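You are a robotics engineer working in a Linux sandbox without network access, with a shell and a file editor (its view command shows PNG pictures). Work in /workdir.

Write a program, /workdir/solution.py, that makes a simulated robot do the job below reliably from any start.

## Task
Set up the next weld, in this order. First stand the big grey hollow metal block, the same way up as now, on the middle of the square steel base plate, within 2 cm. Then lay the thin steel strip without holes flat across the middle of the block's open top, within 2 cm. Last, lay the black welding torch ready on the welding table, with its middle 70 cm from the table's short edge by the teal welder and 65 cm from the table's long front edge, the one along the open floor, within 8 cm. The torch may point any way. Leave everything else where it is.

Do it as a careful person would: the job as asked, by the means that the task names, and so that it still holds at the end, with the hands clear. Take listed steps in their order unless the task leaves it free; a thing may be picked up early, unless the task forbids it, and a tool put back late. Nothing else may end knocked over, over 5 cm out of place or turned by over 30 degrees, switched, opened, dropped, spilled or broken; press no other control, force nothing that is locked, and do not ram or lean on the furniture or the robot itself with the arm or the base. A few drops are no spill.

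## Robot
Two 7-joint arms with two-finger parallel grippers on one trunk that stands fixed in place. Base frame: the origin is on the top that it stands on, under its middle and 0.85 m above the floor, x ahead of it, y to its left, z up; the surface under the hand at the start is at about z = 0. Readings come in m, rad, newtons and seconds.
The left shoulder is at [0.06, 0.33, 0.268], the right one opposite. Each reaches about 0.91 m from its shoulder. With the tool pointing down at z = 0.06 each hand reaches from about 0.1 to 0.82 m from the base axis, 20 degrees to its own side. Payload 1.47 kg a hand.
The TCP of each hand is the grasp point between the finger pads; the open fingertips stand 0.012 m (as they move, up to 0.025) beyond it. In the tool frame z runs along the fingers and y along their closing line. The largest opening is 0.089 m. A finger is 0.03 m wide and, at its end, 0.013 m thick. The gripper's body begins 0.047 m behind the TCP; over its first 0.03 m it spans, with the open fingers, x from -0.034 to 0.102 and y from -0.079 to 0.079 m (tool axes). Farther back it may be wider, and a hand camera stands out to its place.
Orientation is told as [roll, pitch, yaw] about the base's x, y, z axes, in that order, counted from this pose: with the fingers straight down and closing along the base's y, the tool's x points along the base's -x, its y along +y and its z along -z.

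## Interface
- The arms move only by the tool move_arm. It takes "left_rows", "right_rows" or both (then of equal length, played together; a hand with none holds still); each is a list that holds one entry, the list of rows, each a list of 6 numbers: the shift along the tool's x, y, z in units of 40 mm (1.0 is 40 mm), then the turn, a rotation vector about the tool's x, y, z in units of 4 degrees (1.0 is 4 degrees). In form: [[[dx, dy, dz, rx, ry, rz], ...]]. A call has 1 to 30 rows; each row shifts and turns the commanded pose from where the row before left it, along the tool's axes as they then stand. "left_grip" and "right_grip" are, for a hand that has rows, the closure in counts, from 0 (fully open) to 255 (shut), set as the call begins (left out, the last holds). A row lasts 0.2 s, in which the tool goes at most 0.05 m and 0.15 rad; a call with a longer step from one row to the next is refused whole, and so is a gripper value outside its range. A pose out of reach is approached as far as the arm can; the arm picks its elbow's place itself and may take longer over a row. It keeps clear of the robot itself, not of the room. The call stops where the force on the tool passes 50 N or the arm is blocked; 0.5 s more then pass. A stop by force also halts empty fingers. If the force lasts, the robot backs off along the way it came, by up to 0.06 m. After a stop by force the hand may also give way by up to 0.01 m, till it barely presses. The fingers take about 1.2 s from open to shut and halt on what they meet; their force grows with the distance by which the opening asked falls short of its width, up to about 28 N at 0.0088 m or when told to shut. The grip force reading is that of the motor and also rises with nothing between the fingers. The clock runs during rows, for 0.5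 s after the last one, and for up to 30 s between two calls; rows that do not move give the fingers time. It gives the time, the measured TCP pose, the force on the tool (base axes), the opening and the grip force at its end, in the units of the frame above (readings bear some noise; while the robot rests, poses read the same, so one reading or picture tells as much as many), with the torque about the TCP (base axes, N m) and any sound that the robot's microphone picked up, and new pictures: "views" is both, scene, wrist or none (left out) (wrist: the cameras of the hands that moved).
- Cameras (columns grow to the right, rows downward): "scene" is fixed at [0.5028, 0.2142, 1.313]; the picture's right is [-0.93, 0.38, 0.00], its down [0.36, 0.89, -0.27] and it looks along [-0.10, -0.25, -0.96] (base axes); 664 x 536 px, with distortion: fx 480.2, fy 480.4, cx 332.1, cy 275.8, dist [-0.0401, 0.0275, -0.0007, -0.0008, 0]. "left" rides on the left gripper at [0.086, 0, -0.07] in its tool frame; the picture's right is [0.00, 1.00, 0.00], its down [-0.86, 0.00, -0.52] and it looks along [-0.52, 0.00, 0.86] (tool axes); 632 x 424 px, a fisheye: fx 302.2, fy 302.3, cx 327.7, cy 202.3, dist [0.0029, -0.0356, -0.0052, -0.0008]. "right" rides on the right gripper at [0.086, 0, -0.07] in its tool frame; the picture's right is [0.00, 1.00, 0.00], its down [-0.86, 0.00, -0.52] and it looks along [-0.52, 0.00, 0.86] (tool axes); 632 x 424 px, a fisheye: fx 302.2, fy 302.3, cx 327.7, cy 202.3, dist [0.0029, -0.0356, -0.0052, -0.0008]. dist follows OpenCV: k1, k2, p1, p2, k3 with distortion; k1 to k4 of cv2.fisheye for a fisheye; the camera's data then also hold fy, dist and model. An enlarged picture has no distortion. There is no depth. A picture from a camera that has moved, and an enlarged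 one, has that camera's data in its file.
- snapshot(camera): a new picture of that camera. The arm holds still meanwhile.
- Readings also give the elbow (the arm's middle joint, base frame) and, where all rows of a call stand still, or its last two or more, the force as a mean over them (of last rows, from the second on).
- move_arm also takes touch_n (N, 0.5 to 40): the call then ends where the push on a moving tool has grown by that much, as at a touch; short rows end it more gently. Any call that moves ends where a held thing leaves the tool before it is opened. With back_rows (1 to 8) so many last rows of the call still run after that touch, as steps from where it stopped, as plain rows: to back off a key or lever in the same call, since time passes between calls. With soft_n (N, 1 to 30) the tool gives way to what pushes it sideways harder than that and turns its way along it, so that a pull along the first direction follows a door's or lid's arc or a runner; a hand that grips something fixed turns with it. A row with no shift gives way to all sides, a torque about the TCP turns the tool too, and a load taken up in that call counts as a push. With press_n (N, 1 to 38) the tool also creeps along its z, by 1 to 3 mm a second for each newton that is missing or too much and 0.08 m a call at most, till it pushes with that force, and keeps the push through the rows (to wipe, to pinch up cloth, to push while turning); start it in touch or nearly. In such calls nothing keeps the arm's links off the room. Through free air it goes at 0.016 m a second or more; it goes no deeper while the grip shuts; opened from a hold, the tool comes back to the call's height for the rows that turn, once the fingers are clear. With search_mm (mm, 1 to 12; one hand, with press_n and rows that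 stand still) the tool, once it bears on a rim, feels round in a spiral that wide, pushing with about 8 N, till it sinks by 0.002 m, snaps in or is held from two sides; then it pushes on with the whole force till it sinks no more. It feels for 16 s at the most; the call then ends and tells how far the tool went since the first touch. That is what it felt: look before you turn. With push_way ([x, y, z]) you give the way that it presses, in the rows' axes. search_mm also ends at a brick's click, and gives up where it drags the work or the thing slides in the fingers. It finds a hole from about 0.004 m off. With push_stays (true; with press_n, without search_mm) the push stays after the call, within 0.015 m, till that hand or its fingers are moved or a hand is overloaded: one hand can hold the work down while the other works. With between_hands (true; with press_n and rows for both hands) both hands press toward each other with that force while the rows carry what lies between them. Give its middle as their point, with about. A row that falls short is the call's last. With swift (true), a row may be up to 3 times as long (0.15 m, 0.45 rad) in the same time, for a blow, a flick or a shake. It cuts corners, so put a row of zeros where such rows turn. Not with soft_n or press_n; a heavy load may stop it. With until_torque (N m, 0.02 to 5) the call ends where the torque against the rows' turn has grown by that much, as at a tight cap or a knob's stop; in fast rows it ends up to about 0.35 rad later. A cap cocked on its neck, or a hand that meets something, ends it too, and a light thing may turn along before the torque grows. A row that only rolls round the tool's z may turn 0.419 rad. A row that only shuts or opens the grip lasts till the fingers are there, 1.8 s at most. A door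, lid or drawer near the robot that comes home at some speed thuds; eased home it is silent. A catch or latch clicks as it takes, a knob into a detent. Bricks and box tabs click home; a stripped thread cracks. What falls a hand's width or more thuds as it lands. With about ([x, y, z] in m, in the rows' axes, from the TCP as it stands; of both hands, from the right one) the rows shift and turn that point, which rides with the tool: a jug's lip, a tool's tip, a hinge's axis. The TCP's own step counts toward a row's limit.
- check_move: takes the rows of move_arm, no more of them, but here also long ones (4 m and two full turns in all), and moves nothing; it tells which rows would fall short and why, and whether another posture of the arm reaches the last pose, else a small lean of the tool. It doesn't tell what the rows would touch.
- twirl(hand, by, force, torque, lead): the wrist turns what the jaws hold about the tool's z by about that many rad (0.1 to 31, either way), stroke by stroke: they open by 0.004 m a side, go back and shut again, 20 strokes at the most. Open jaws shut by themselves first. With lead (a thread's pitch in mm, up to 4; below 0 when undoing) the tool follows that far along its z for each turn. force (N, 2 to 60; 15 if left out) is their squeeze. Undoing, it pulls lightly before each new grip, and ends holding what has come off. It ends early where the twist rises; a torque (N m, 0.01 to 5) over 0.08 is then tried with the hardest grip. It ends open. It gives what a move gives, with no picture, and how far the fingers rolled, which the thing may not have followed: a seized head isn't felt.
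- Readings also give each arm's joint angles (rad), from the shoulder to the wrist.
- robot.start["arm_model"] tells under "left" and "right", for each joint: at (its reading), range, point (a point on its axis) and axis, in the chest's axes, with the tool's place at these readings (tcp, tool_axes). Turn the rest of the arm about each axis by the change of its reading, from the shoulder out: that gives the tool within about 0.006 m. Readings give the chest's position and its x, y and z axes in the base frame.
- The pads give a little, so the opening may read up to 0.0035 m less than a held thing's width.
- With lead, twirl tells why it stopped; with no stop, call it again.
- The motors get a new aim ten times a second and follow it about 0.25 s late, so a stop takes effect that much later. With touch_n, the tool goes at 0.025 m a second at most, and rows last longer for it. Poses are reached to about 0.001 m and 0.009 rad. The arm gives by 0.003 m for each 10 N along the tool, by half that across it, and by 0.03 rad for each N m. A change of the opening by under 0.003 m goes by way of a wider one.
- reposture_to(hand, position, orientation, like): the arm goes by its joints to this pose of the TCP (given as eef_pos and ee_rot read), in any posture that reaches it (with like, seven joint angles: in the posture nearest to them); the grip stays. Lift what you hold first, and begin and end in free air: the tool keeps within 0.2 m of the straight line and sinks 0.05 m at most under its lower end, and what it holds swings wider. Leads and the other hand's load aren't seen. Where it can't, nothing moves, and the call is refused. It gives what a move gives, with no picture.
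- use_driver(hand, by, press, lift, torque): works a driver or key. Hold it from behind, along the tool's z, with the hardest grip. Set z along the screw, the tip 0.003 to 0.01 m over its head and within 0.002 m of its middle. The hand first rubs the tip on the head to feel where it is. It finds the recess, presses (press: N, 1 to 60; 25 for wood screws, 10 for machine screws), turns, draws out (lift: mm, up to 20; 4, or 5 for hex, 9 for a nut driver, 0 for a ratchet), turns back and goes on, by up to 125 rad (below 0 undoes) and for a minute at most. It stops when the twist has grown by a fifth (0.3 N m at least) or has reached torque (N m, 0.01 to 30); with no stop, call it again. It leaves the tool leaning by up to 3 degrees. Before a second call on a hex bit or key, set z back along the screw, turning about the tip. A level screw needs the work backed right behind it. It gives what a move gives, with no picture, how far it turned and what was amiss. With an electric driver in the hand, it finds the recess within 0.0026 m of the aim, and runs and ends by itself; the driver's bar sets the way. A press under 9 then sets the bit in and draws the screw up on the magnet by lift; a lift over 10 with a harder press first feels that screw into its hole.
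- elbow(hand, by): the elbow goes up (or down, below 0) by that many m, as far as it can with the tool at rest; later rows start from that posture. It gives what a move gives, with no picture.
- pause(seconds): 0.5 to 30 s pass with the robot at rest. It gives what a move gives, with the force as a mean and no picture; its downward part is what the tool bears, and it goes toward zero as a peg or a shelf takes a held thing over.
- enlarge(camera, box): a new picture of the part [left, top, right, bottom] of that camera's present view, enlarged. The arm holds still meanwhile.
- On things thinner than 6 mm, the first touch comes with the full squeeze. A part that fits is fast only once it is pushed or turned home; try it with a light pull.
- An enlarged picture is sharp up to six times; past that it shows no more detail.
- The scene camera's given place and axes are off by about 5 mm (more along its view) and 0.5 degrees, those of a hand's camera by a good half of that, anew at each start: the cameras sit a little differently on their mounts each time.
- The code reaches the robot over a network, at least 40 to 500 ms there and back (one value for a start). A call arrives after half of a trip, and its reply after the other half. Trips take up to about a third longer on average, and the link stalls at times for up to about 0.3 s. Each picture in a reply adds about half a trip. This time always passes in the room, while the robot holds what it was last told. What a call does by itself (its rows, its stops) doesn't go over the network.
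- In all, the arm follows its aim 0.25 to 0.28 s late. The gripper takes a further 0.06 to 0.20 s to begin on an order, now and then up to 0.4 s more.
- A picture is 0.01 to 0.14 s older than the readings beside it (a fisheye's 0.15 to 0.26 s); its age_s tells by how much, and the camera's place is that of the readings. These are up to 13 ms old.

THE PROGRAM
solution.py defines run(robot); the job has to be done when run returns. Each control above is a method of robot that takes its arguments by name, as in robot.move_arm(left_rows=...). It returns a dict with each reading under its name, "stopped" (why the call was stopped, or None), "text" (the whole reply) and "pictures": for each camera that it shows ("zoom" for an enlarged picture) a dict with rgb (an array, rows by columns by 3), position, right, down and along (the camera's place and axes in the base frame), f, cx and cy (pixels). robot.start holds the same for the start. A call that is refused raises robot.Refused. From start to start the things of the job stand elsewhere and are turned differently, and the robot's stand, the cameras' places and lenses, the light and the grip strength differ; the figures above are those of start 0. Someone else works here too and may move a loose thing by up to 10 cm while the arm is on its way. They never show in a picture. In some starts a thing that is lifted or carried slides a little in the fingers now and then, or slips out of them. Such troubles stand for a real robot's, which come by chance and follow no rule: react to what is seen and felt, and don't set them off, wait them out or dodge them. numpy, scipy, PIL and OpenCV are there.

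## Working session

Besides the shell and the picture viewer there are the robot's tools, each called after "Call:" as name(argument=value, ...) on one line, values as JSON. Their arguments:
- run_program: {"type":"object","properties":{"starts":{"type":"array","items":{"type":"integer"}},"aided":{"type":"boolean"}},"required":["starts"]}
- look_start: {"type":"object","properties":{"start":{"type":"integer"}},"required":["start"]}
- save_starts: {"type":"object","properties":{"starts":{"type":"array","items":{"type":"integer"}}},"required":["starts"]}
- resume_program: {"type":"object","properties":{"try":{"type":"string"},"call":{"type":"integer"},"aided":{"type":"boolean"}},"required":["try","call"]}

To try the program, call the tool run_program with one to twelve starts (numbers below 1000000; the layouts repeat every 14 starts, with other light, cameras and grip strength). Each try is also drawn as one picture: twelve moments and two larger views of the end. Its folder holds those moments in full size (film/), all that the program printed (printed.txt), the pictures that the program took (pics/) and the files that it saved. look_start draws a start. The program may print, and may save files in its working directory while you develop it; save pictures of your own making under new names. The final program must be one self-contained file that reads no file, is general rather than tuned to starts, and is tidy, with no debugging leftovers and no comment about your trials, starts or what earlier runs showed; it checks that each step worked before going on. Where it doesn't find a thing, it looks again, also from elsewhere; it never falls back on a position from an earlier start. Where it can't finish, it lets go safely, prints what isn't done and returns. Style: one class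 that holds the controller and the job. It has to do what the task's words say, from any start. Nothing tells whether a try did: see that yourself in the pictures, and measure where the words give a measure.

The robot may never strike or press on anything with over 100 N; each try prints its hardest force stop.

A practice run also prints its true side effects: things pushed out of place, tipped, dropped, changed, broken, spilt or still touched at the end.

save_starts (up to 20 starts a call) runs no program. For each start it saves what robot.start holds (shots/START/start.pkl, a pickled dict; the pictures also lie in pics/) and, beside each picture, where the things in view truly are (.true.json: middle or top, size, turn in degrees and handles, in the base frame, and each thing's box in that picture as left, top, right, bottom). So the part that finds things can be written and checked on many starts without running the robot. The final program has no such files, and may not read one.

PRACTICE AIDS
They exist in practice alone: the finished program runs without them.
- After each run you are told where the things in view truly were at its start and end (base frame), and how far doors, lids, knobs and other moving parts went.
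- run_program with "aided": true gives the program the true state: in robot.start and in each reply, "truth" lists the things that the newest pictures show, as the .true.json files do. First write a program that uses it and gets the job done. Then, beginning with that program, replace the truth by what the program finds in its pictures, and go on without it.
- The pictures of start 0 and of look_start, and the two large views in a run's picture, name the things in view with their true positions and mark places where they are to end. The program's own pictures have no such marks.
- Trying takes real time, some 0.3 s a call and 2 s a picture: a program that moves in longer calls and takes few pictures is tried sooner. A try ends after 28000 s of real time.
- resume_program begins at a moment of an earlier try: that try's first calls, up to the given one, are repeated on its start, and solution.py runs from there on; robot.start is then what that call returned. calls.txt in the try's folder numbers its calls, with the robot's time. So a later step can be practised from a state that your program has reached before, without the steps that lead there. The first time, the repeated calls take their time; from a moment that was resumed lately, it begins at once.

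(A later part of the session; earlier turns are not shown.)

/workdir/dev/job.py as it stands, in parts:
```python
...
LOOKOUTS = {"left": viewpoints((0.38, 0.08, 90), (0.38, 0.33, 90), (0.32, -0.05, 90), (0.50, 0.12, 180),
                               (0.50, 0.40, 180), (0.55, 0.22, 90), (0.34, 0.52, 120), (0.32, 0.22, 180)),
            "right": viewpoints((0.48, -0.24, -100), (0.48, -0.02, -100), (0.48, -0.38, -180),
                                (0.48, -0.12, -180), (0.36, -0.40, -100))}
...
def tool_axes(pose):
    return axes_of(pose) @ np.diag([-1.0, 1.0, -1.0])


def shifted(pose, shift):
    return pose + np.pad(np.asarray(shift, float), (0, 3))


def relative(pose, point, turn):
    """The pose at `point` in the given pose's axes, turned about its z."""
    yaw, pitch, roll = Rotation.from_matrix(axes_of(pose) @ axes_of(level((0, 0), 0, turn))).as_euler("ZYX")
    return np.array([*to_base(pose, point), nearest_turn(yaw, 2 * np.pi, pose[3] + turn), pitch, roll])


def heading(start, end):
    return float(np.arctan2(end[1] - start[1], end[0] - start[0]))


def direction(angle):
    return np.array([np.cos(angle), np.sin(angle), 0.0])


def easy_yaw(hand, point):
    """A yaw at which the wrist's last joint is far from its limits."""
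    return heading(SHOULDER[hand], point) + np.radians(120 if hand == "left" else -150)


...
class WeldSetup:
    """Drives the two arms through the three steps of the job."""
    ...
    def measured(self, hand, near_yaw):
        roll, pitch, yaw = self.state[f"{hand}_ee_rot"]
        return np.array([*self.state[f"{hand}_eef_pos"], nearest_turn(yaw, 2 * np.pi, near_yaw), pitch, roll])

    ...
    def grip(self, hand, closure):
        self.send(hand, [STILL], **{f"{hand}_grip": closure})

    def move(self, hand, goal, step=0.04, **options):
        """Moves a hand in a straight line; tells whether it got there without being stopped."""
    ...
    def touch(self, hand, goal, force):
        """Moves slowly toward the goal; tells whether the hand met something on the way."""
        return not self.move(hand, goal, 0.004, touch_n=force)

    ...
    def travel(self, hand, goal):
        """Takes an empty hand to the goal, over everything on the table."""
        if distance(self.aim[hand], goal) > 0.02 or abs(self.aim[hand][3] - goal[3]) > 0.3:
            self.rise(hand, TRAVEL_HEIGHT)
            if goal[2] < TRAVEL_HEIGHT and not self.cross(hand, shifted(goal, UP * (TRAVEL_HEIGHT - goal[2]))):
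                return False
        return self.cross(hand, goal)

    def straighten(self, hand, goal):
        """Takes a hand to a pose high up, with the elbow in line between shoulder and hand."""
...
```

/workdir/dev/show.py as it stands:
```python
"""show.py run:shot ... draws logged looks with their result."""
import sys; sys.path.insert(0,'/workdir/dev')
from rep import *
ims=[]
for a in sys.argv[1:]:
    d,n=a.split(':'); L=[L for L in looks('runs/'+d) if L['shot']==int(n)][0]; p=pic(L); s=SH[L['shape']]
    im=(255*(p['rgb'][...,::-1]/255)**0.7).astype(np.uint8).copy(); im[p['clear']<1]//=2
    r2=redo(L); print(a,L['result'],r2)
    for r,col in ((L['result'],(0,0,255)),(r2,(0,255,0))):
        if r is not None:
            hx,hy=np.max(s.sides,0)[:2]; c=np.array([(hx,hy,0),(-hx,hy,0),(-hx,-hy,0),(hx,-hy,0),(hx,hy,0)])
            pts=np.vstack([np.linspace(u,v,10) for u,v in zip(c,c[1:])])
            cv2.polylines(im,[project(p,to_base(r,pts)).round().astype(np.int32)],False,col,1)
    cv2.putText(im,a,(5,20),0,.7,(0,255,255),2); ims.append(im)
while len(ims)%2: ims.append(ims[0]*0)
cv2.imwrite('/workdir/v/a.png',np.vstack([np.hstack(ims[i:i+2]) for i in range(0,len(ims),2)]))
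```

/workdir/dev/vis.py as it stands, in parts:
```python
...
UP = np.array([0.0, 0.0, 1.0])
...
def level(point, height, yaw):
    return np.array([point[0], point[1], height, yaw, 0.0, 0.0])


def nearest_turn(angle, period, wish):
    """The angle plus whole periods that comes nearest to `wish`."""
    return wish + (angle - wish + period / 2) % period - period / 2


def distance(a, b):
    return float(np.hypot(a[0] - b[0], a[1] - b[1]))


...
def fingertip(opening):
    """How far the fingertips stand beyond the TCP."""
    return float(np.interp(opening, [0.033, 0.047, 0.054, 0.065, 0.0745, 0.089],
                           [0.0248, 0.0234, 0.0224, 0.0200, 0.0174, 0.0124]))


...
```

```bash
cd /workdir; for d in runs/01[234]_*; do awk -v d=$d '/TRUTH steel test strip/{s=$5 $6 $7" y"$8" t"$9; if(p){print "      ->",s;p=0}} /touch_n.: 3/{t=$0} /press_n/{if(p)print "      -> same"; print d, s; sub(/ w .*/,"",t); sub(/ w .*/,"",$0); print "     ",t; print "     ",$0;p=1}' $d/log.txt; done | sed "s/{'touch_n': 3}//; s/{'press_n': 10}//; s/runs.//" | cut -c1-150 | paste - - - - | sed 's/  */ /g; s/\t/|/g; s/ T \[[^]]*\]//g; s/[0-9]* t=[0-9.]* l //g'
```

```text
012_start18 [0.206,0.219,0.003] y-90.0 t0| | 13 [0.2965, 0.1466, 0.031] [26.2 0.1 52.6] F [-5.1, 1.9, 13.8]| -> [0.282,0.16,0.003] y-90.0 t0
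012_start21 [0.257,0.417,0.003] y-84.0 t0| | 8 [0.3379, 0.452, 0.0312] [ 26.1 0. 114. ] F [-1.4, 1.0, 8.5]| -> [0.317,0.442,0.003] y-84.0 t0
012_start23 [0.452,0.346,0.009] y-79.0 t166| 9 [0.1994, 0.0842, 0.0201] [ 0. 0. 89.6] F [0.0, -0.5, 0.5]| 14 [0.4104, 0.3293, 0.0272] [-26.1 0. 114.8] F [-0.6, -0.6, 0.6]| -> [0.452,0.346,0.009] y-79.0 t170
012_start23 [0.452,0.345,0.009] y-79.0 t165| 9 [0.1994, 0.0842, 0.0201] [ 0. 0. 89.6] F [0.0, -0.5, 0.5]| 14 [0.3384, 0.2926, 0.0251] [-26.8 0. 115.1] F [4.4, 2.2, 8.3]| -> [0.452,0.346,0.009] y-79.0 t170
012_start23 [0.452,0.345,0.009] y-79.0 t165| 9 [0.1994, 0.0842, 0.0201] [ 0. 0. 89.6] F [0.0, -0.5, 0.5]| 14 [0.3376, 0.2924, 0.0251] [-26.9 0.1 114.9] F [5.1, 3.6, 10.4]| -> [0.452,0.345,0.009] y-80.0 t170
012_start23 [0.452,0.346,0.009] y-80.0 t166| 9 [0.1994, 0.0842, 0.0201] [ 0. 0. 89.6] F [0.0, -0.5, 0.5]| 14 [0.3396, 0.2916, 0.0253] [-26.8 0. 115.4] F [4.7, 2.6, 10.2]| -> [0.452,0.346,0.009] y-80.0 t170
012_start24 [0.199,0.331,0.003] y-90.0 t0| | 18 [0.3602, 0.3355, 0.0311] [26.2 0. 90.9] F [-5.2, -0.1, 11.3]| -> [0.341,0.333,0.003] y-90.0 t0
012_start25 [0.224,0.355,0.003] y-90.0 t0| | 15 [0.3589, 0.3747, 0.0312] [26.1 -0.1 98.8] F [-1.7, 0.5, 8.8]| -> [0.34,0.373,0.003] y-90.0 t0
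013_start26 [0.259,0.272,0.003] y-90.0 t0| 19 [0.2647, 0.2718, 0.031] [28.1 0. 73.5] F [-0.1, 0.3, 0.6]| 10 [0.3352, 0.2511, 0.0308] [28.1 0. 73.5] F [-2.6, 0.5, 10.1]| -> [0.329,0.252,0.003] y-90.0 t0
013_start27 [0.256,0.252,0.003] y-90.0 t0| 18 [0.2616, 0.2533, 0.0311] [28. 0. 68.5] F [0.2, 0.3, 1.0]| 9 [0.3276, 0.2271, 0.031] [28. 0. 68.5] F [1.3, -0.9, 8.5]| -> [0.322,0.226,0.003] y-90.0 t0
013_start27 [0.542,0.243,0.009] y-24.0 t173| 18 [0.5404, 0.239, 0.037] [-28.1 -0.2 176.6] F [0.4, 0.4, 0.1]| 12 [0.538, 0.1475, 0.0311] [-28.2 0.1 176.6] F [-1.7, 1.2, 10.7]| -> [0.536,0.17,0.003] y-3.0 t180
013_start28 [0.598,0.222,0.011] y2.0 t0| 18 [0.597, 0.2051, 0.0391] [-28.2 0.1 179.9] F [-0.2, 1.3, 0.1]| 16 [0.5995, 0.0885, 0.0254] [ -28.5 0.2 -179.9] F [1.0, 5.3, 8.2]| -> [0.598,0.197,0.008] y0.0 t11
013_start28 [0.598,0.197,0.008] y0.0 t11| 18 [0.6005, 0.1925, 0.0359] [ -28. 0. -179.] F [-0.7, -0.6, 0.9]| 12 [0.6028, 0.0957, 0.031] [ -28.1 0.1 -179.1] F [-2.3, 0.9, 9.5]| -> [0.598,0.117,0.003] y0.0 t0
013_start29 [0.54,0.215,0.003] y2.0 t180| 18 [0.5368, 0.2103, 0.0312] [-27.9 -0.2 178. ] F [-0.6, 0.6, 0.1]| 8 [0.5361, 0.1464, 0.0311] [-27.8 0.1 177.8] F [-0.4, -0.1, 8.2]| -> [0.539,0.153,0.003] y0.0 t180
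013_start31 [0.546,0.24,0.007] y0.0 t170| 18 [0.5454, 0.2343, 0.035] [ -28. 0. -179.8] F [-1.1, -0.5, 1.0]| 12 [0.5476, 0.1457, 0.0309] [ -28.1 0.1 -179.9] F [-0.1, 2.6, 9.0]| -> [0.547,0.16,0.003] y1.0 t180
013_start32 [0.206,0.219,0.003] y-90.0 t0| 18 [0.2121, 0.2164, 0.0312] [28. -0.1 52.9] F [-0.4, 0.1, 0.8]| 13 [0.2911, 0.157, 0.0311] [28. -0.1 52.9] F [-1.6, 1.4, 8.8]| -> [0.285,0.16,0.003] y-90.0 t0
013_start32 [0.546,0.275,0.011] y1.0 t0| 18 [0.5441, 0.2561, 0.0391] [-27.9 0. 179.3] F [-0.4, 0.2, 0.5]| 16 [0.5444, 0.135, 0.0252] [-28.6 0. 179.6] F [-0.7, 5.9, 9.3]| -> [0.547,0.217,0.003] y0.0 t0
013_start32 [0.548,0.217,0.003] y0.0 t0| 18 [0.5466, 0.2112, 0.0311] [ -28. 0. -179.1] F [0.4, 1.0, 1.4]| 9 [0.5496, 0.1488, 0.0252] [ -28.4 0.2 -179.1] F [-0.9, 4.2, 10.7]| -> [0.547,0.217,0.003] y0.0 t0
013_start32 [0.548,0.217,0.003] y0.0 t0| 18 [0.5467, 0.2101, 0.0312] [ -28.1 0. -179.3] F [0.3, 0.3, 0.5]| 9 [0.5491, 0.1447, 0.031] [ -28.1 0.1 -179.1] F [-1.9, 1.5, 10.1]| -> [0.548,0.157,0.003] y0.0 t0
014_start34 [0.55,0.302,0.009] y-8.0 t169| 19 [0.5475, 0.2967, 0.0369] [ -27.7 -0.2 -178.7] F [-0.3, -1.2, 0.9]| 17 [0.5514, 0.1953, 0.0312] [ -27.8 0. -178.8] F [-1.3, 2.3, 10.5]| -> [0.553,0.212,0.003] y-2.0 t180
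014_start35 [0.598,0.305,0.009] y-1.0 t14| 19 [0.5979, 0.3017, 0.0372] [ -28. 0. -179.4] F [0.1, -0.6, 1.1]| 17 [0.601, 0.2038, 0.0253] [ -28.5 0.1 -179.1] F [-0.7, 7.1, 12.0]| -> [0.6,0.267,0.003] y0.0 t0
014_start35 [0.601,0.267,0.003] y0.0 t0| 18 [0.6011, 0.2613, 0.0313] [ -27.9 -0.2 -177.9] F [-0.8, 1.1, 0.6]| 12 [0.6058, 0.2019, 0.025] [ -28.4 0.1 -177.9] F [-0.4, 6.8, 10.9]| -> [0.602,0.267,0.003] y0.0 t0
014_start35 [0.603,0.267,0.003] y0.0 t0| 18 [0.6026, 0.2611, 0.031] [ -28. 0.1 -177.5] F [0.1, 1.2, 0.5]| 12 [0.6073, 0.2015, 0.0251] [ -28.4 0.3 -177.2] F [-1.4, 5.5, 10.2]| -> [0.605,0.267,0.003] y0.0 t0
014_start35 [0.605,0.267,0.003] y0.0 t0| 18 [0.6042, 0.2593, 0.0311] [ -27.8 0. -176.1] F [0.3, 0.8, 0.8]| 12 [0.6103, 0.1992, 0.025] [ -28.5 0.2 -176. ] F [-1.9, 5.4, 11.8]| -> [0.606,0.266,0.003] y-1.0 t0
014_start35 [0.606,0.266,0.003] y-1.0 t0| 18 [0.6077, 0.2586, 0.0309] [ -28. 0. -175.6] F [-0.3, 0.9, 0.7]| 12 [0.614, 0.1988, 0.0311] [ -28.3 0.2 -175.5] F [0.0, 3.5, 11.1]| -> [0.613,0.207,0.003] y0.0 t0
014_start36 [0.543,0.173,0.007] y-18.0 t174| 18 [0.5405, 0.1651, 0.0346] [-28.1 0. 178.6] F [-1.4, 0.3, 0.2]| 13 [0.5392, 0.0963, 0.031] [-28.1 0.1 178.5] F [-1.5, 0.3, 8.7]| -> [0.539,0.115,0.003] y-3.0 t180
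014_start37 [0.126,0.129,0.003] y-97.0 t0| 19 [0.1273, 0.1205, 0.0314] [28. -0.2 18. ] F [0.2, 0.0, 0.7]| 13 [0.149, 0.0539, 0.0309] [28. -0.2 18. ] F [0.2, 2.6, 8.3]| -> [0.148,0.063,0.003] y-97.0 t0
014_start38 [0.199,0.331,0.003] y-90.0 t0| 18 [0.2042, 0.3327, 0.0313] [28.4 -0.1 90.9] F [0.6, 0.2, 1.6]| 22 [0.3484, 0.3338, 0.0313] [27.8 0. 91. ] F [-1.1, -0.3, 8.1]| -> [0.343,0.332,0.003] y-90.0 t0
014_start38 [0.449,0.239,0.003] y-52.0 t0| 18 [0.4424, 0.2338, 0.0311] [-28.1 0.1 136.8] F [1.2, -0.3, 1.1]| 11 [0.4123, 0.1993, 0.0308] [-28.7 0.2 136.9] F [3.9, 4.5, 11.2]| -> [0.425,0.205,0.003] y-82.0 t0
014_start38 [0.428,0.206,0.003] y-81.0 t0| 18 [0.4199, 0.2004, 0.031] [-27.9 0. 139.2] F [0.2, 0.3, 0.5]| 11 [0.3871, 0.1633, 0.0268] [-27.9 0. 139.2] F [0.0, -0.1, 0.4]| -> [0.427,0.205,0.003] y-80.0 t0
014_start38 [0.429,0.205,0.003] y-80.0 t0| 18 [0.4221, 0.2005, 0.0311] [-28. -0.1 139.6] F [0.0, 0.6, 1.3]| 11 [0.3894, 0.162, 0.0268] [-28.1 -0.1 139.6] F [-1.1, 0.7, 0.5]| -> [0.428,0.205,0.003] y-80.0 t0
014_start38 [0.43,0.205,0.003] y-80.0 t0| 18 [0.4237, 0.2018, 0.0311] [-28. 0. 139.8] F [-0.4, 0.6, 0.2]| 11 [0.3913, 0.1633, 0.026] [-28.1 0. 139.9] F [-0.4, 0.1, -0.3]| -> [0.429,0.206,0.003] y-79.0 t0
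014_start38 [0.43,0.206,0.003] y-79.0 t0| 19 [0.424, 0.2015, 0.0311] [-28.1 0. 139.9] F [-0.6, 0.1, 0.9]| 11 [0.3918, 0.1631, 0.0258] [-28.1 0. 139.9] F [0.0, -0.1, 0.0]| -> [0.429,0.206,0.003] y-78.0 t0
014_start38 [0.431,0.206,0.003] y-78.0 t0| 19 [0.4241, 0.2021, 0.0311] [-28.1 -0.1 139.9] F [-0.9, 0.1, 0.5]| 11 [0.3918, 0.1629, 0.0268] [-28.1 -0.1 139.9] F [0.7, -0.6, 0.5]| -> [0.43,0.206,0.003] y-77.0 t0
014_start38 [0.432,0.206,0.003] y-77.0 t0| 18 [0.4247, 0.2013, 0.0311] [-28. -0.2 140.3] F [0.0, 0.0, 0.3]| 11 [0.3931, 0.163, 0.0264] [-28. 0. 140.2] F [0.0, 0.7, -0.8]| -> [0.431,0.206,0.003] y-76.0 t0
014_start38 [0.432,0.206,0.003] y-76.0 t0| 18 [0.4272, 0.2017, 0.031] [-28.1 0.1 140.5] F [0.1, -0.1, -0.1]| 11 [0.394, 0.1631, 0.0269] [-28.1 0.1 140.5] F [0.1, -1.1, -1.1]| -> [0.431,0.206,0.003] y-76.0 t0
014_start38 [0.432,0.206,0.003] y-76.0 t0| 19 [0.4254, 0.2012, 0.031] [-28. 0.1 140.4] F [-0.1, 0.7, 1.1]| 11 [0.3928, 0.1626, 0.0266] [-28.1 -0.2 140.2] F [0.4, 0.5, -0.8]| -> [0.431,0.206,0.003] y-75.0 t0
014_start39 [0.224,0.355,0.003] y-90.0 t0| 18 [0.2306, 0.3556, 0.031] [28.2 0. 98.5] F [-0.6, 0.1, 0.1]| 19 [0.3439, 0.3726, 0.0309] [27.9 0.1 98.4] F [-1.4, 0.5, 8.5]| -> [0.338,0.372,0.003] y-90.0 t0
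014_start39 [0.545,0.261,0.01] y-1.0 t17| 18 [0.5452, 0.2554, 0.0382] [ -28. 0. -179.7] F [0.1, 0.0, 1.1]| 18 [0.5473, 0.1511, 0.0253] [ -28.4 0.1 -179.6] F [-0.8, 5.7, 9.7]| -> [0.548,0.217,0.003] y0.0 t0
014_start39 [0.548,0.217,0.003] y0.0 t0| 19 [0.5463, 0.2099, 0.031] [ -28. 0. -179.] F [0.4, -0.3, 0.5]| 12 [0.5488, 0.1478, 0.0309] [ -28.1 0.1 -179. ] F [-2.3, 1.9, 9.9]| -> [0.546,0.162,0.003] y4.0 t0
```

```bash
cd /workdir; ls runs/014_start36; for s in 34 35 36 37 39; do grep -A4 '>> lower strip 0.1' runs/014_start$s/log.txt | tail -4| sed 's/ q \[[^]]*\]//' | cut -c1-200; done; grep 'TRUTH steel test' runs/014_start36/log.txt | tail -4; sed -n 56,62p runs/014_start36/calls.txt | cut -c1-300
```

```text
calls.txt
film
film.png
log.txt
looks.pkl
pics
printed.txt
solution.py
158 t=313.1 l 9 {'touch_n': 3} [0.5486, 0.3916, 0.1307] [ -0.1   0.  178.7] F [0.4, 0.1, -1.9] T [-0.01, -0.01, 0.0] w 0.05 row 7: TOUCH
      TRUTH steel test strip [0.549, 0.392, 0.108] -1.0 180
159 t=314.4 l 1 {'left_grip': 65} [0.5486, 0.3915, 0.1308] [ -0.1   0.  178.7] F [-0.1, -0.1, -0.53] T [0.0, 0.0, 0.03] w 0.0669 
      TRUTH steel test strip [0.549, 0.391, 0.108] -1.0 180
173 t=397.0 l 9 {'touch_n': 3} [0.5964, 0.3938, 0.1276] [  0.    0.1 179.9] F [-1.4, 0.2, -1.3] T [0.01, 0.04, 0.01] w 0.0499 row 8: TOUCH
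      TRUTH steel test strip [0.596, 0.394, 0.108] 0.0 0
174 t=398.4 l 1 {'left_grip': 65} [0.5965, 0.3938, 0.1276] [  0.    0.1 179.9] F [0.28, 0.04, -0.48] T [-0.02, 0.01, -0.03] w 0.067 
175 t=400.1 l 5  [0.597, 0.3937, 0.1794] [  0.    0.1 179.9] F [-0.26, -0.15, 0.33] T [-0.01, -0.01, 0.0] w 0.067 
123 t=246.2 l 9 {'touch_n': 3} [0.545, 0.2945, 0.1277] [  0.   -0.3 178.7] F [-0.1, -0.5, -2.6] T [-0.01, -0.01, 0.0] w 0.0503 row 8: TOUCH
      TRUTH steel test strip [0.547, 0.294, 0.108] -1.0 180
124 t=247.4 l 1 {'left_grip': 65} [0.545, 0.2944, 0.1277] [  0.   -0.3 178.7] F [0.21, 0.0, -0.7] T [0.0, 0.01, 0.03] w 0.0668 
125 t=249.0 l 5  [0.5428, 0.2953, 0.179] [  0.   -0.3 178.7] F [-0.25, -0.12, 0.14] T [0.0, -0.01, -0.01] w 0.0668 
98 t=192.1 l 9 {'touch_n': 3} [0.5459, 0.3896, 0.1275] [  -0.1   -0.2 -179.7] F [-0.3, -0.2, -2.4] T [-0.02, -0.04, -0.01] w 0.0498 row 8: TOUCH
      TRUTH steel test strip [0.545, 0.39, 0.108] 0.0 0
99 t=193.4 l 1 {'left_grip': 65} [0.5461, 0.3896, 0.1276] [  -0.1   -0.2 -179.7] F [-0.06, 0.31, -0.49] T [0.01, 0.02, 0.04] w 0.0667 
100 t=195.1 l 5  [0.5451, 0.3896, 0.1805] [  -0.1   -0.2 -179.7] F [-0.31, 0.19, 0.25] T [0.03, 0.01, 0.01] w 0.0667 
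191 t=382.7 l 9 {'touch_n': 3} [0.5445, 0.3443, 0.1277] [  -0.2    0.1 -179.4] F [-0.3, 0.6, -1.2] T [0.01, -0.04, -0.01] w 0.0498 row 8: TOUCH
      TRUTH steel test strip [0.545, 0.344, 0.108] 1.0 0
192 t=384.0 l 1 {'left_grip': 65} [0.5449, 0.3443, 0.1277] [  -0.2    0.1 -179.4] F [0.2, -0.03, -0.41] T [0.0, -0.02, -0.01] w 0.0669 
193 t=385.6 l 5  [0.5452, 0.3447, 0.1805] [  -0.2    0.1 -179.4] F [-0.11, -0.33, 0.29] T [-0.02, 0.01, 0.02] w 0.0669 
      TRUTH steel test strip [0.534, 0.116, 0.13] -14.0 180
      TRUTH steel test strip [0.542, 0.095, 0.13] -1.0 180
      TRUTH steel test strip [0.544, 0.295, 0.133] -1.0 180
      TRUTH steel test strip [0.547, 0.294, 0.108] -1.0 180
56 102.4 s snapshot
57 105.4 s move_arm
58 106.6 s move_arm
59 108.5 s move_arm
60 110.5 s move_arm
61 112.3 s move_arm
62 113.9 s move_arm
```

```bash
cd /workdir; for d in runs/009_* runs/01[0123]_*; do [ -f $d/log.txt ] && if grep -q 'left the tool\|thud' $d/log.txt; then echo "== $d"; awk '/>> pick/{printf "%s ", substr($3,1,2)} />> drag/{printf "DRAG "} /left the tool|thud/{match($0,/\[[^]]*\]/); p=substr($0,RSTART,RLENGTH); sub(/.* q \[[^]]*\]/,""); printf "{%s %s} ", p, $0} END{print ""}' $d/log.txt; grep FORCED $d/printed.txt | tr '\n' ' '; echo; fi; done; cat runs/014_start36/printed.txt; ls runs/014_start36/film
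```

```text
== runs/012_start17
bl st {[0.5468, 0.3449, 0.1552]  stopped in row 18 (left hand): the held thing left the tool; the commanded pose is now the measured one} to 

== runs/012_start21
bl st DRAG st {[0.3169, 0.4423, 0.1524]  stopped in row 11 (left hand): the held thing left the tool; the commanded pose is now the measured one heard: thud} st to 

== runs/012_start23
bl bl bl bl st {[0.5118, 0.3648, 0.1548]  stopped in row 19 (left hand): the held thing left the tool; the commanded pose is now the measured one} DRAG DRAG DRAG DRAG DRAG DRAG DRAG 

== runs/012_start24
bl DRAG st {[0.3406, 0.3345, 0.153]  stopped in row 11 (left hand): the held thing left the tool; the commanded pose is now the measured one heard: thud} st {[0.5411, 0.3436, 0.1541]  stopped in row 10 (left hand): the held thing left the tool; the commanded pose is now the measured one} st st to 

== runs/013_start26
bl bl DRAG st {[0.4466, 0.1912, 0.1501]  row 10: the held thing left the tool heard: thud} st {[0.444, 0.1923, 0.1506]  row 6: the held thing left the tool heard: thud} st st to to 
FORCED block at 0.102 FORCED strip at 0.035 
== runs/013_start29
bl bl bl st {[0.543, 0.3405, 0.1473]   heard: thud} DRAG st to to to to 
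FORCED block at 0.049 FORCED strip at 0.082 
== runs/013_start30
bl bl bl bl st {[0.488, 0.0981, 0.1485]  row 13: the held thing left the tool} st st {[0.5968, 0.2923, 0.1524]  row 3: the held thing left the tool} st to to to 
FORCED block at 0.081 FORCED strip at 0.031 
== runs/013_start32
bl bl DRAG st {[0.5445, 0.3415, 0.149]   heard: thud} DRAG DRAG DRAG st to to to to to to to 
FORCED block at 0.111 FORCED strip at 0.082 
FORCED block at 0.102
Done: stand the block on the base plate.
FORCED strip at 0.05
Done: lay the strip across the block.
Done: lay the torch ready.
00_0s.png
01_18s.png
02_38s.png
03_60s.png
04_81s.png
05_98s.png
06_128s.png
07_150s.png
08_183s.png
09_225s.png
10_270s.png
11_310s.png
```

```bash
cd /workdir; grep -n 'spot#\|drag' runs/014_start35/log.txt | sed -n 20,34p | cut -c1-120; python dev/show.py 014_start38:41 014_start38:43 014_start35:28 014_start35:30
```

```text
91:   spot#20 base plate [ 0.595   0.3932  0.01   89.8     0.      0.    ] err [1.  1.2] 0.6s
94:   spot#21 strip [ 0.326   0.4326  0.0188 89.5     0.      0.    ] err [  3.  -18.4] 3.2s
96:   spot#22 strip [ 0.3237  0.4507  0.0066 90.1     0.      0.    ] err [ 0.7 -0.3] 2.0s
100:   spot#23 strip [ 0.3236  0.4516  0.0055 89.9     0.      0.    ] err [0.6 0.6] 0.6s
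118:   spot#24 strip [ 0.5988  0.3065  0.0118 -1.1     1.1     9.9   ] err [0.8 1.5] 2.8s
120:   spot#25 strip [ 0.598   0.3058  0.0144 -1.     -2.     10.1   ] err [0.  0.8] 1.0s
122:   spot#26 block [ 0.597   0.3929  0.1045 -0.5     0.      0.    ] err [ 1.  -0.1] 0.2s
123:>> drag_strip [ 0.597   0.3929  0.1045 -0.008   0.      0.    ] 0.19
126:   spot#27 strip [ 0.5971  0.3051  0.01   -0.8     0.6    13.3   ] err [-0.9  0.1] 2.9s
137:   spot#28 strip [0.6005 0.2661 0.0066 0.     0.     0.    ] err [ 0.5 -0.9] 2.5s
139:   spot#29 strip [0.6009 0.2666 0.0071 0.     0.     0.    ] err [ 0.9 -0.4] 1.9s
141:   spot#30 block [ 0.5969  0.3931  0.1041 -0.4     0.      0.    ] err [0.9 0.1] 0.3s
142:>> drag_strip [ 0.5969  0.3931  0.1041 -0.0068  0.      0.    ] 0.19
145:   spot#31 strip [0.6001 0.2662 0.0059 0.6    0.     0.    ] err [ 0.1 -0.8] 2.7s
157:   spot#32 strip [ 0.6024  0.2663  0.0063 -0.1     0.      0.    ] err [ 0.4 -0.7] 2.7s
014_start38:41 [0.4262 0.2061 0.0048 1.7463 0.     0.    ] [0.4262 0.2061 0.0048 1.7463 0.     0.    ]
014_start38:43 [0.4259 0.2066 0.0052 1.7412 0.     0.    ] [0.4259 0.2066 0.0052 1.7412 0.     0.    ]
014_start35:28 [0.6005 0.2661 0.0066 0.0002 0.     0.    ] [0.6005 0.2661 0.0066 0.0002 0.     0.    ]
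014_start35:30 [ 0.5969  0.3931  0.1041 -0.0068  0.      0.    ] [ 0.5969  0.3931  0.1041 -0.0068  0.      0.    ]
```

View /workdir/v/a.png

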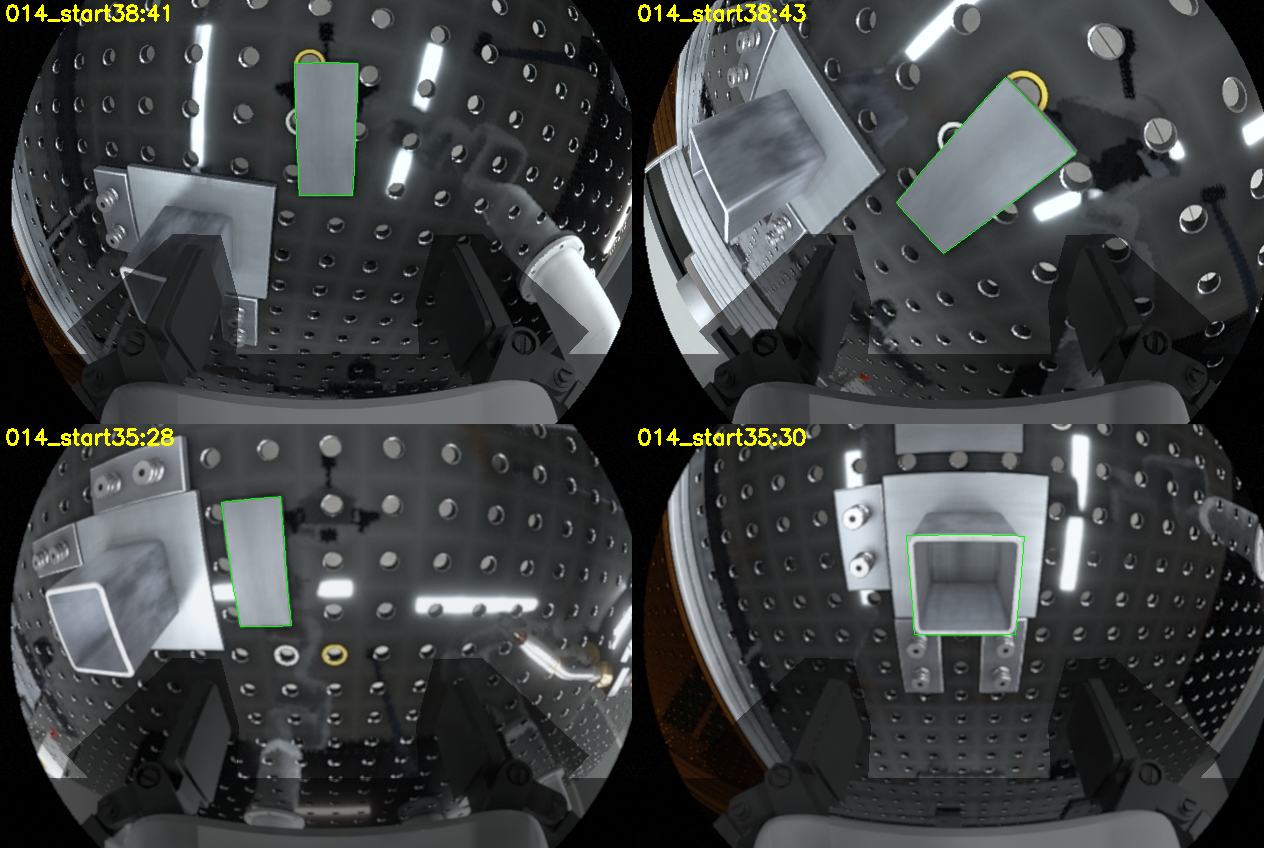

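```bash
cd /workdir; grep -n '>> drag' -B3 runs/014_start35/log.txt | grep -E '^[0-9]+-[0-9]+ t=' | cut -c1-100; grep -n '>> drag' -B3 runs/014_start38/log.txt | grep -E '^[0-9]+-[0-9]+ t=' | cut -c1-100
cat > dev/x_drag.py <<'E'

def run(robot):
    np.set_printoptions(precision=4, suppress=True, linewidth=200)
    w = WeldSetup(robot); w.aim['left'] = w.measured('left', np.pi/2)
    def truth(name):
        for t in w.state['truth']:
            if t['name'] == name: return t
    def see():
        w.travel('left', level((0.45,0.2),0.3,np.pi/2)); w.state.update(robot.snapshot(camera='left'))
        s, b = truth('steel test strip'), truth('hollow metal block')
        print('strip', s['centre'], s['yaw'], s['tilt'])
        return level(s['centre'], 0.006, np.radians(s['yaw'])), level(b['centre'], 0.1045, 0)
    for mode, offset, press in VARIANTS:
        strip, block = see()
        way = heading(block, strip); yaw = nearest_turn(way + np.pi / 2, np.pi, easy_yaw("left", strip))
        a = strip[3] - way
        if mode == 'hook': offset = -(0.06 * abs(np.cos(a)) + 0.025 * abs(np.sin(a)) + offset)
        spot = strip[:3] + offset * direction(way) + (0.0 if mode == 'hook' else 0.006) * UP
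        contact = relative(np.array([*spot, yaw, 0, np.radians(28) * np.sin(yaw - way)]), fingertip(0) * UP, 0)
        w.travel("left", relative(contact, 0.2 * UP, 0)); w.move("left", relative(contact, 0.06 * UP, 0)); w.grip("left", 255)
        t = w.touch("left", relative(contact, -0.012 * UP, 0), 3)
        print(mode, offset, press, 'touch', t, w.aim['left'][:3] - contact[:3])
        w.move("left", shifted(w.aim["left"], 0.06 * direction(way)), 0.008, press_n=press, push_way=(tool_axes(contact).T @ -UP).tolist())
        print('  end z', w.aim['left'][2], w.state['left_contact_force'], w.state['stopped'])
        w.move("left", relative(w.aim["left"], 0.06 * UP, 0)); w.straighten("left", LOOKOUTS["left"][0]); w.grip("left", 0)
        if distance(see()[0], strip) > 0.02: break
VARIANTS = [('top', -0.004, 20), ('top', -0.026, 10), ('hook', 0.018, 5)]
E
cat dev/vis.py dev/job.py dev/x_drag.py > solution.py
```

```text
121-83 t=168.1 l 17  [0.598, 0.3938, 0.235] [-0.1  0.  89.8] F [-0.09, 0.13, 0.05] T [0.0, 0.0, 0.01
140-99 t=211.1 l 17  [0.5977, 0.391, 0.2342] [-0.1 -0.1 89.5] F [0.09, 0.21, 0.06] T [-0.01, 0.04, 0
160-115 t=253.4 l 17  [0.5969, 0.3931, 0.2334] [ 0.2 -0.1 89.5] F [0.18, 0.04, 0.39] T [-0.02, -0.04
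180-131 t=295.6 l 17  [0.599, 0.3923, 0.2365] [ 0.2 -0.1 89.4] F [0.19, 0.41, -0.05] T [-0.01, -0.02
199-147 t=336.7 l 17  [0.5978, 0.3944, 0.2348] [ 0.4  0.  89.6] F [-0.37, -0.21, 0.01] T [0.0, -0.01
165-109 t=190.5 l 10  [0.2891, 0.3186, 0.18] [ 0.1  0.1 89.9] F [-0.38, 0.79, -0.46] T [-0.01, -0.02
176-118 t=207.8 l 10  [0.2898, 0.3316, 0.1794] [ 0.   0.3 90. ] F [-0.28, 0.69, -0.28] T [0.0, -0.02
211-144 t=263.8 l 6  [0.5419, 0.3429, 0.2334] [-0.2 -0.1 90.2] F [0.23, 0.36, 0.44] T [0.03, 0.01, 0
229-158 t=296.4 l 9  [0.5431, 0.3423, 0.2346] [ 0.2  0.1 89.8] F [-0.22, 0.34, 0.15] T [0.02, -0.03,
249-174 t=330.2 l 7  [0.5433, 0.3429, 0.2344] [-0.1  0.1 90.1] F [0.77, 0.01, 0.27] T [-0.01, -0.04,
269-190 t=364.7 l 7  [0.5416, 0.3432, 0.2341] [-0.3  0.  90.2] F [0.14, 0.42, -0.18] T [0.01, 0.03, 
289-206 t=400.4 l 7  [0.5417, 0.3438, 0.2338] [ 0.1  0.3 90. ] F [0.35, 0.3, -0.07] T [-0.03, -0.01,
309-222 t=435.4 l 7  [0.5412, 0.3431, 0.2344] [-0.3  0.  90.1] F [0.51, 0.23, -0.02] T [-0.01, 0.0, 
329-238 t=469.0 l 7  [0.5416, 0.3435, 0.2345] [ 0.   0.  90.1] F [-0.19, 0.31, 0.31] T [0.0, -0.01, 
349-254 t=501.6 l 7  [0.544, 0.3434, 0.2339] [ 0.1 -0.1 89.9] F [0.28, 0.5, 0.22] T [0.0, -0.03, 0.0
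369-270 t=534.2 l 7  [0.5434, 0.3423, 0.2336] [ 0.   0.1 89.8] F [0.54, -0.03, 0.05] T [0.01, 0.01, 
```

Call:
resume_program(try="014_start35", call=99, aided=true)

```text
start 35: the program ran to its end; ended at 294 s after 39 calls; force stops 0; side effects: none; picture: runs/015_start35/film.png
truly, at the start (base frame, m): hollow metal block middle [0.42, 0.13, 0.048], turned -90.0 degrees; base plate top top [0.594, 0.392, 0.008], turned -90.0 degrees; steel test strip middle [0.323, 0.451, 0.003], turned -90.0 degrees; welding torch middle [0.549, -0.233, 0.027], turned -30.0 degrees; welding table tool side top [0.57, -0.29, 0.0], turned -90.0 degrees; gas nozzle middle [0.513, -0.028, 0.027], turned -30.0 degrees; torch trigger middle [0.439, -0.335, 0.053], slid to -0.0 (shut 0.0, open 0.003); steel base plate middle [0.594, 0.392, 0.004], turned -90.0 degrees; knurled fixture pin middle [0.55, 0.5, 0.009], turned -19.0 degrees
truly, at the end (base frame, m): hollow metal block middle [0.596, 0.393, 0.056], turned -91.0 degrees; base plate top top [0.594, 0.392, 0.008], turned -90.0 degrees; steel test strip middle [0.606, 0.165, 0.003], turned 3.0 degrees; welding torch middle [0.549, -0.233, 0.027], turned -30.0 degrees; welding table tool side top [0.57, -0.29, 0.0], turned -90.0 degrees; gas nozzle middle [0.513, -0.028, 0.027], turned -30.0 degrees; steel base plate middle [0.594, 0.392, 0.004], turned -90.0 degrees; knurled fixture pin middle [0.7, 0.35, 0.009], turned 55.0 degrees; flat fixture stop middle [0.7, 0.377, 0.006], turned -90.0 degrees; knurled fixture pin middle [0.55, 0.5, 0.009], turned -19.0 degrees; knurled fixture pin middle [0.7, 0.4, 0.009], turned -16.0 degrees; voltage dial middle [0.438, -0.915, 0.075], turned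 to 80.0 degrees (shut 0.0, open 240.0); torch trigger middle [0.439, -0.335, 0.053], slid to -0.0 (shut 0.0, open 0.003)
truly, parts that move: torch trigger slides from 0 (shut) to 3 (open) mm: -0 at the start, -0 to -0 on the way, -0 at the end; anti-spatter spray bottle trigger turns from 0 (shut) to 20 (open) degrees: -0 at the start, -0 to -0 on the way, -0 at the end; voltage dial turns from 0 (shut) to 240 (open) degrees: 80 at the start, 80 to 80 on the way, 80 at the end
strip [0.6, 0.217, 0.003] 0.0 0
top -0.004 20 touch True [-0.0005  0.0024 -0.0027]
  end z 0.0281 [-2.2, 10.7, 19.5] None
strip [0.601, 0.217, 0.003] 0.0 0
strip [0.601, 0.217, 0.003] 0.0 0
top -0.026 10 touch True [ 0.0003  0.0009 -0.0027]
  end z 0.0283 [0.5, 0.4, 1.2] None
strip [0.604, 0.217, 0.003] 0.0 0
strip [0.604, 0.217, 0.003] 0.0 0
hook -0.045698673160376485 5 touch True [ 0.0001  0.0012 -0.0027]
  end z 0.0252 [-0.3, 3.2, 4.7] None
strip [0.606, 0.165, 0.003] 3.0 0
```

Call:
resume_program(try="014_start38", call=174, aided=true)

```text
start 38: the program ran to its end; ended at 354 s after 13 calls; force stops 0; side effects: none; picture: runs/016_start38/film.png
truly, at the start (base frame, m): hollow metal block middle [0.37, 0.08, 0.048], turned -90.0 degrees; base plate top top [0.544, 0.342, 0.008], turned -90.0 degrees; steel test strip middle [0.199, 0.331, 0.003], turned -90.0 degrees; welding torch middle [0.499, -0.283, 0.027], turned -30.0 degrees; welding table tool side top [0.52, -0.34, 0.0], turned -90.0 degrees; gas nozzle middle [0.463, -0.078, 0.027], turned -30.0 degrees; torch trigger middle [0.389, -0.385, 0.053], slid to -0.0 (shut 0.0, open 0.003); steel base plate middle [0.544, 0.342, 0.004], turned -90.0 degrees; knurled fixture pin middle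 [0.5, 0.45, 0.009], turned -19.0 degrees
truly, at the end (base frame, m): hollow metal block middle [0.519, 0.252, 0.055], turned -91.0 degrees; base plate top top [0.544, 0.342, 0.008], turned -90.0 degrees; steel test strip middle [0.502, 0.041, 0.003], turned -14.0 degrees; welding torch middle [0.499, -0.283, 0.027], turned -30.0 degrees; welding table tool side top [0.52, -0.34, 0.0], turned -90.0 degrees; steel base plate middle [0.544, 0.342, 0.004], turned -90.0 degrees; knurled fixture pin middle [0.65, 0.3, 0.009], turned 55.0 degrees; flat fixture stop middle [0.65, 0.327, 0.006], turned -90.0 degrees; knurled fixture pin middle [0.65, 0.35, 0.009], turned -16.0 degrees; knurled fixture pin middle [0.5, 0.45, 0.009], turned -19.0 degrees; torch trigger middle [0.389, -0.385, 0.053], slid to -0.0 (shut 0.0, open 0.003); gas nozzle middle [0.463, -0.078, 0.027], turned -30.0 degrees; flat fixture stop middle [0.5, 0.477, 0.006], turned -90.0 degrees; knurled fixture pin middle [0.6, 0.45, 0.009], turned 18.0 degrees; knurled fixture pin middle [0.5, 0.5, 0.009], turned -90.0 degrees; flat fixture stop middle [0.6, 0.477, 0.006], turned -90.0 degrees
truly, parts that move: torch trigger slides from 0 (shut) to 3 (open) mm: -0 at the start, -0 to -0 on the way, -0 at the end
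strip [0.503, 0.099, 0.003] -13.0 180
top -0.004 20 touch True [ 0.0002  0.0016 -0.0027]
  end z 0.03105 [-2.1, 6.7, 20.7] None
strip [0.502, 0.041, 0.003] -14.0 180
```

```bash
cd /workdir; awk '/>> pick block/{f=1} />> drag/{exit} f' runs/014_start38/log.txt | grep -v 'TRUTH \(steel\|weld\)' | sed 's/ q \[[^]]*\]//; s/ T \[[^]]*\]//' | awk '/left_grip.: 255/{f=1} /left_grip.: 0/{if(f)print "   open"; f=0} f' | cut -c1-170; echo;  awk '/>> pick block/{n++} />> drag/{exit} n==2||n==3' runs/014_start39/log.txt | grep -v 'TRUTH \(steel\|weld\)' | sed 's/ q \[[^]]*\]//; s/ T \[[^]]*\]//' | cut -c1-170
```

```text
25 t=45.4 l 1 {'left_grip': 255} [0.3689, 0.0809, 0.0641] [-0.2  0.1 90. ] F [1.36, 0.2, 1.54] w 0.0799 
      TRUTH hollow metal block [0.369, 0.08, 0.048] -90.0 0
26 t=47.4 l 4  [0.3686, 0.0806, 0.0949] [ 0.  0. 90.] F [-0.63, 0.62, 0.91] w 0.0799 
      TRUTH hollow metal block [0.369, 0.081, 0.048] -90.0 0
>> lower block 0.0
27 t=48.5 l 24 {'touch_n': 7} [0.3683, 0.0806, 0.0948] [-0.1  0.  89.9] F [1.2, -0.5, -0.5] w 0.0799 row 2: TOUCH
      TRUTH hollow metal block [0.368, 0.081, 0.048] -90.0 0
   open
39 t=68.6 l 1 {'left_grip': 255} [0.368, 0.0819, 0.0644] [-0.1  0.  89.9] F [-0.08, 0.05, 0.61] w 0.08 
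40 t=70.1 l 4  [0.3677, 0.0815, 0.0934] [ 0.   0.  89.9] F [-0.6, 0.24, -8.31] w 0.08 
      TRUTH hollow metal block [0.368, 0.081, 0.077] -90.0 0
41 t=72.6 l 16 {'touch_n': 3} [0.3908, 0.1134, 0.0946] [-0.1 -0.2 89.9] F [0.3, -0.2, 0.2] w 0.0858 row 3: TOUCH
      TRUTH hollow metal block [0.394, 0.114, 0.048] -91.0 0
>> lower block 0.0
42 t=73.7 l 24 {'touch_n': 7} [0.3907, 0.1137, 0.0946] [-0.2 -0.1 89.9] F [3.1, -0.1, -0.5] w 0.0802 row 2: TOUCH
      TRUTH hollow metal block [0.391, 0.115, 0.048] -90.0 0
   open
54 t=93.2 l 1 {'left_grip': 255} [0.3904, 0.1159, 0.0631] [-0.1  0.  89.7] F [-0.62, 0.05, 0.74] w 0.0801 
      TRUTH hollow metal block [0.39, 0.115, 0.048] -90.0 0
55 t=94.6 l 4  [0.3895, 0.1152, 0.094] [ 0.   0.  89.6] F [-0.34, 0.03, -8.45] w 0.0801 
      TRUTH hollow metal block [0.39, 0.114, 0.079] -90.0 0
56 t=103.4 l 14 {'touch_n': 3} [0.4998, 0.2774, 0.0942] [ 0.  0. 90.] F [-0.1, 0.8, -8.4] w 0.0801 row 11: TOUCH
      TRUTH hollow metal block [0.5, 0.277, 0.072] -90.0 0
>> lower block 0.0
57 t=105.2 l 24 {'touch_n': 7} [0.5001, 0.2774, 0.0833] [-0.2  0.1 90. ] F [-0.3, -0.8, -0.2] w 0.0801 row 6: TOUCH
      TRUTH hollow metal block [0.5, 0.277, 0.056] -90.0 0
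   open
69 t=124.6 l 1 {'left_grip': 255} [0.494, 0.2693, 0.0692] [-4.3 -5.6 90.1] F [0.05, 0.0, 0.22] w 0.08 
70 t=126.0 l 4  [0.494, 0.2691, 0.0932] [ 0.   0.3 90.1] F [-2.08, -0.06, -1.39] w 0.0809 
      TRUTH hollow metal block [0.495, 0.27, 0.055] -90.0 5
>> lower block 0.0
71 t=127.3 l 24 {'touch_n': 7} [0.4959, 0.2692, 0.093] [-0.8  0.4 90.2] F [-0.6, 0.5, -1.5] w 0.08 row 3: TOUCH
      TRUTH hollow metal block [0.497, 0.27, 0.056] -90.0 4
   open
83 t=145.7 l 1 {'left_grip': 255} [0.4935, 0.2665, 0.0717] [-4.2 -5.9 90.1] F [0.16, 0.05, 0.3] w 0.0799 
84 t=147.1 l 4  [0.4932, 0.2651, 0.0968] [-0.4 -0.2 89.8] F [-2.23, -0.47, -0.97] w 0.0799 
      TRUTH hollow metal block [0.494, 0.265, 0.055] -90.0 3
>> lower block 0.0
85 t=148.3 l 24 {'touch_n': 7} [0.4934, 0.2652, 0.0964] [-1.  -0.2 89.8] F [0.4, -0.2, -0.2] w 0.0799 row 3: TOUCH
      TRUTH hollow metal block [0.495, 0.265, 0.055] -90.0 3
   open
97 t=166.4 l 1 {'left_grip': 255} [0.4921, 0.2621, 0.0709] [-3.8 -5.9 89.7] F [0.17, 0.14, 0.04] w 0.0802 
98 t=167.8 l 4  [0.4917, 0.2621, 0.0942] [ 0.  -0.3 89.9] F [-0.03, -0.12, -8.2] w 0.0802 
      TRUTH hollow metal block [0.492, 0.261, 0.078] -90.0 0
99 t=172.3 l 5 {'touch_n': 3} [0.5431, 0.3429, 0.0938] [ 0.  -0.3 89.9] F [0.0, -0.4, -8.3] w 0.0802 
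      TRUTH hollow metal block [0.543, 0.342, 0.077] -90.0 0
>> lower block 0.06050000000000001
100 t=174.7 l 9 {'touch_n': 7} [0.543, 0.3432, 0.0728] [-0.3 -0.3 89.9] F [-0.9, -0.1, -7.6] w 0.0802 row 9: TOUCH
      TRUTH hollow metal block [0.543, 0.342, 0.056] -90.0 0
   open

>> pick block
35 t=67.2 l 1 {'left_grip': 0} [0.5439, 0.3435, 0.1829] [ 0.1 -0.1 90.1] F [-0.18, 0.22, -0.39] w 0.0888 
36 t=68.9 l 5  [0.4816, 0.2417, 0.1804] [-2.7 -5.7 86.6] F [-0.41, -0.49, -0.45] w 0.0888 
37 t=70.2 l 3  [0.4819, 0.243, 0.1466] [-2.4 -5.8 86.7] F [-0.07, -0.11, -0.75] w 0.0888 
   spot#12 block [ 0.4832  0.2479  0.1011 86.5    -6.5    -2.9   ] err [-3.8 -5.1] 0.3s
39 t=75.4 l 20 {'touch_n': 5} [0.486, 0.2525, 0.0648] [-3.  -6.5 86.8] F [0.5, 0.3, 0.8] w 0.0888 
40 t=77.2 l 1 {'left_grip': 255} [0.4863, 0.2522, 0.0661] [-2.9 -6.4 86.7] F [-0.38, 0.23, 2.07] w 0.0801 
41 t=78.7 l 4  [0.4859, 0.2528, 0.0963] [-0.1  0.1 86.3] F [-1.52, -1.28, -0.77] w 0.0808 
      TRUTH hollow metal block [0.487, 0.248, 0.053] -94.0 6
>> lower block 0.0
42 t=79.8 l 24 {'touch_n': 7} [0.4852, 0.2531, 0.0971] [ 0.1 -0.1 86.4] F [-1.5, 0.3, -4.5] w 0.0801 row 2: TOUCH
      TRUTH hollow metal block [0.486, 0.248, 0.054] -94.0 6
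43 t=80.8 l 1 {'left_grip': 0} [0.486, 0.2531, 0.0964] [-0.1 -0.1 86.4] F [-0.24, -0.01, -1.81] w 0.0889 
      TRUTH hollow metal block [0.487, 0.249, 0.053] -94.0 6
44 t=82.7 l 6  [0.4862, 0.251, 0.1781] [ 0.  -0.1 86.4] F [-0.36, 0.26, -0.02] w 0.0889 
>> find left block
45 t=84.2 l 4  [0.4841, 0.2487, 0.2258] [ 0.  -0.1 86.4] F [0.12, -0.11, 0.24] w 0.0889 
   spot#13 block [ 0.4844  0.243   0.1013 86.6    -5.8    -1.2   ] err [-2.6 -6. ] 0.6s
>> find left base plate
47 t=86.8 l 5  [0.5498, 0.3397, 0.1791] [ 0.   0.1 90.8] F [0.66, 0.21, -0.11] w 0.0889 
   spot#14 base plate [0.5436 0.3406 0.0079 0.7    0.     0.    ] err [-0.4 -1.4] 0.4s
>> pick block
49 t=88.3 l 1 {'left_grip': 0} [0.5495, 0.3395, 0.1791] [ 0.   0.1 90.8] F [0.27, 0.02, -0.13] w 0.0889 
50 t=89.9 l 5  [0.4846, 0.2375, 0.1796] [-1.1 -5.9 86.7] F [-0.17, -0.68, -0.18] w 0.0889 
51 t=91.2 l 3  [0.4825, 0.2401, 0.1477] [-1.1 -5.9 86.7] F [0.43, -0.23, -0.45] w 0.0889 
   spot#15 block [ 0.4839  0.2428  0.1011 86.4    -6.1    -2.2   ] err [-3.1 -6.2] 0.3s
53 t=95.0 l 20 {'touch_n': 5} [0.4804, 0.2419, 0.1062] [-1.7 -5.9 86.7] F [-0.2, 1.1, 0.2] w 0.0889 row 13: TOUCH
      TRUTH hollow metal block [0.486, 0.249, 0.053] -93.0 6
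54 t=95.9 l 1 {'left_grip': 0} [0.4797, 0.2426, 0.1062] [-1.6 -5.9 86.7] F [0.3, 0.08, -0.13] w 0.0889 
55 t=97.5 l 5  [0.4802, 0.2411, 0.1829] [-1.7 -5.9 86.7] F [-0.46, -0.06, 0.1] w 0.0889 
>> find left block
56 t=99.0 l 4  [0.4839, 0.2432, 0.2325] [-0.2  0.  86.1] F [-0.04, 0.2, 0.42] w 0.0889 
   spot#16 block [ 0.4831  0.2436  0.1013 -3.3    -1.      6.    ] err [-2.9 -5.4] 0.2s
>> find left base plate
58 t=101.3 l 6  [0.5438, 0.341, 0.1828] [ 0.  -0.2 90.4] F [0.1, 0.45, 0.25] w 0.0889 
   spot#17 base plate [0.5434 0.341  0.0076 0.6    0.     0.    ] err [-0.6 -1. ] 0.6s
```

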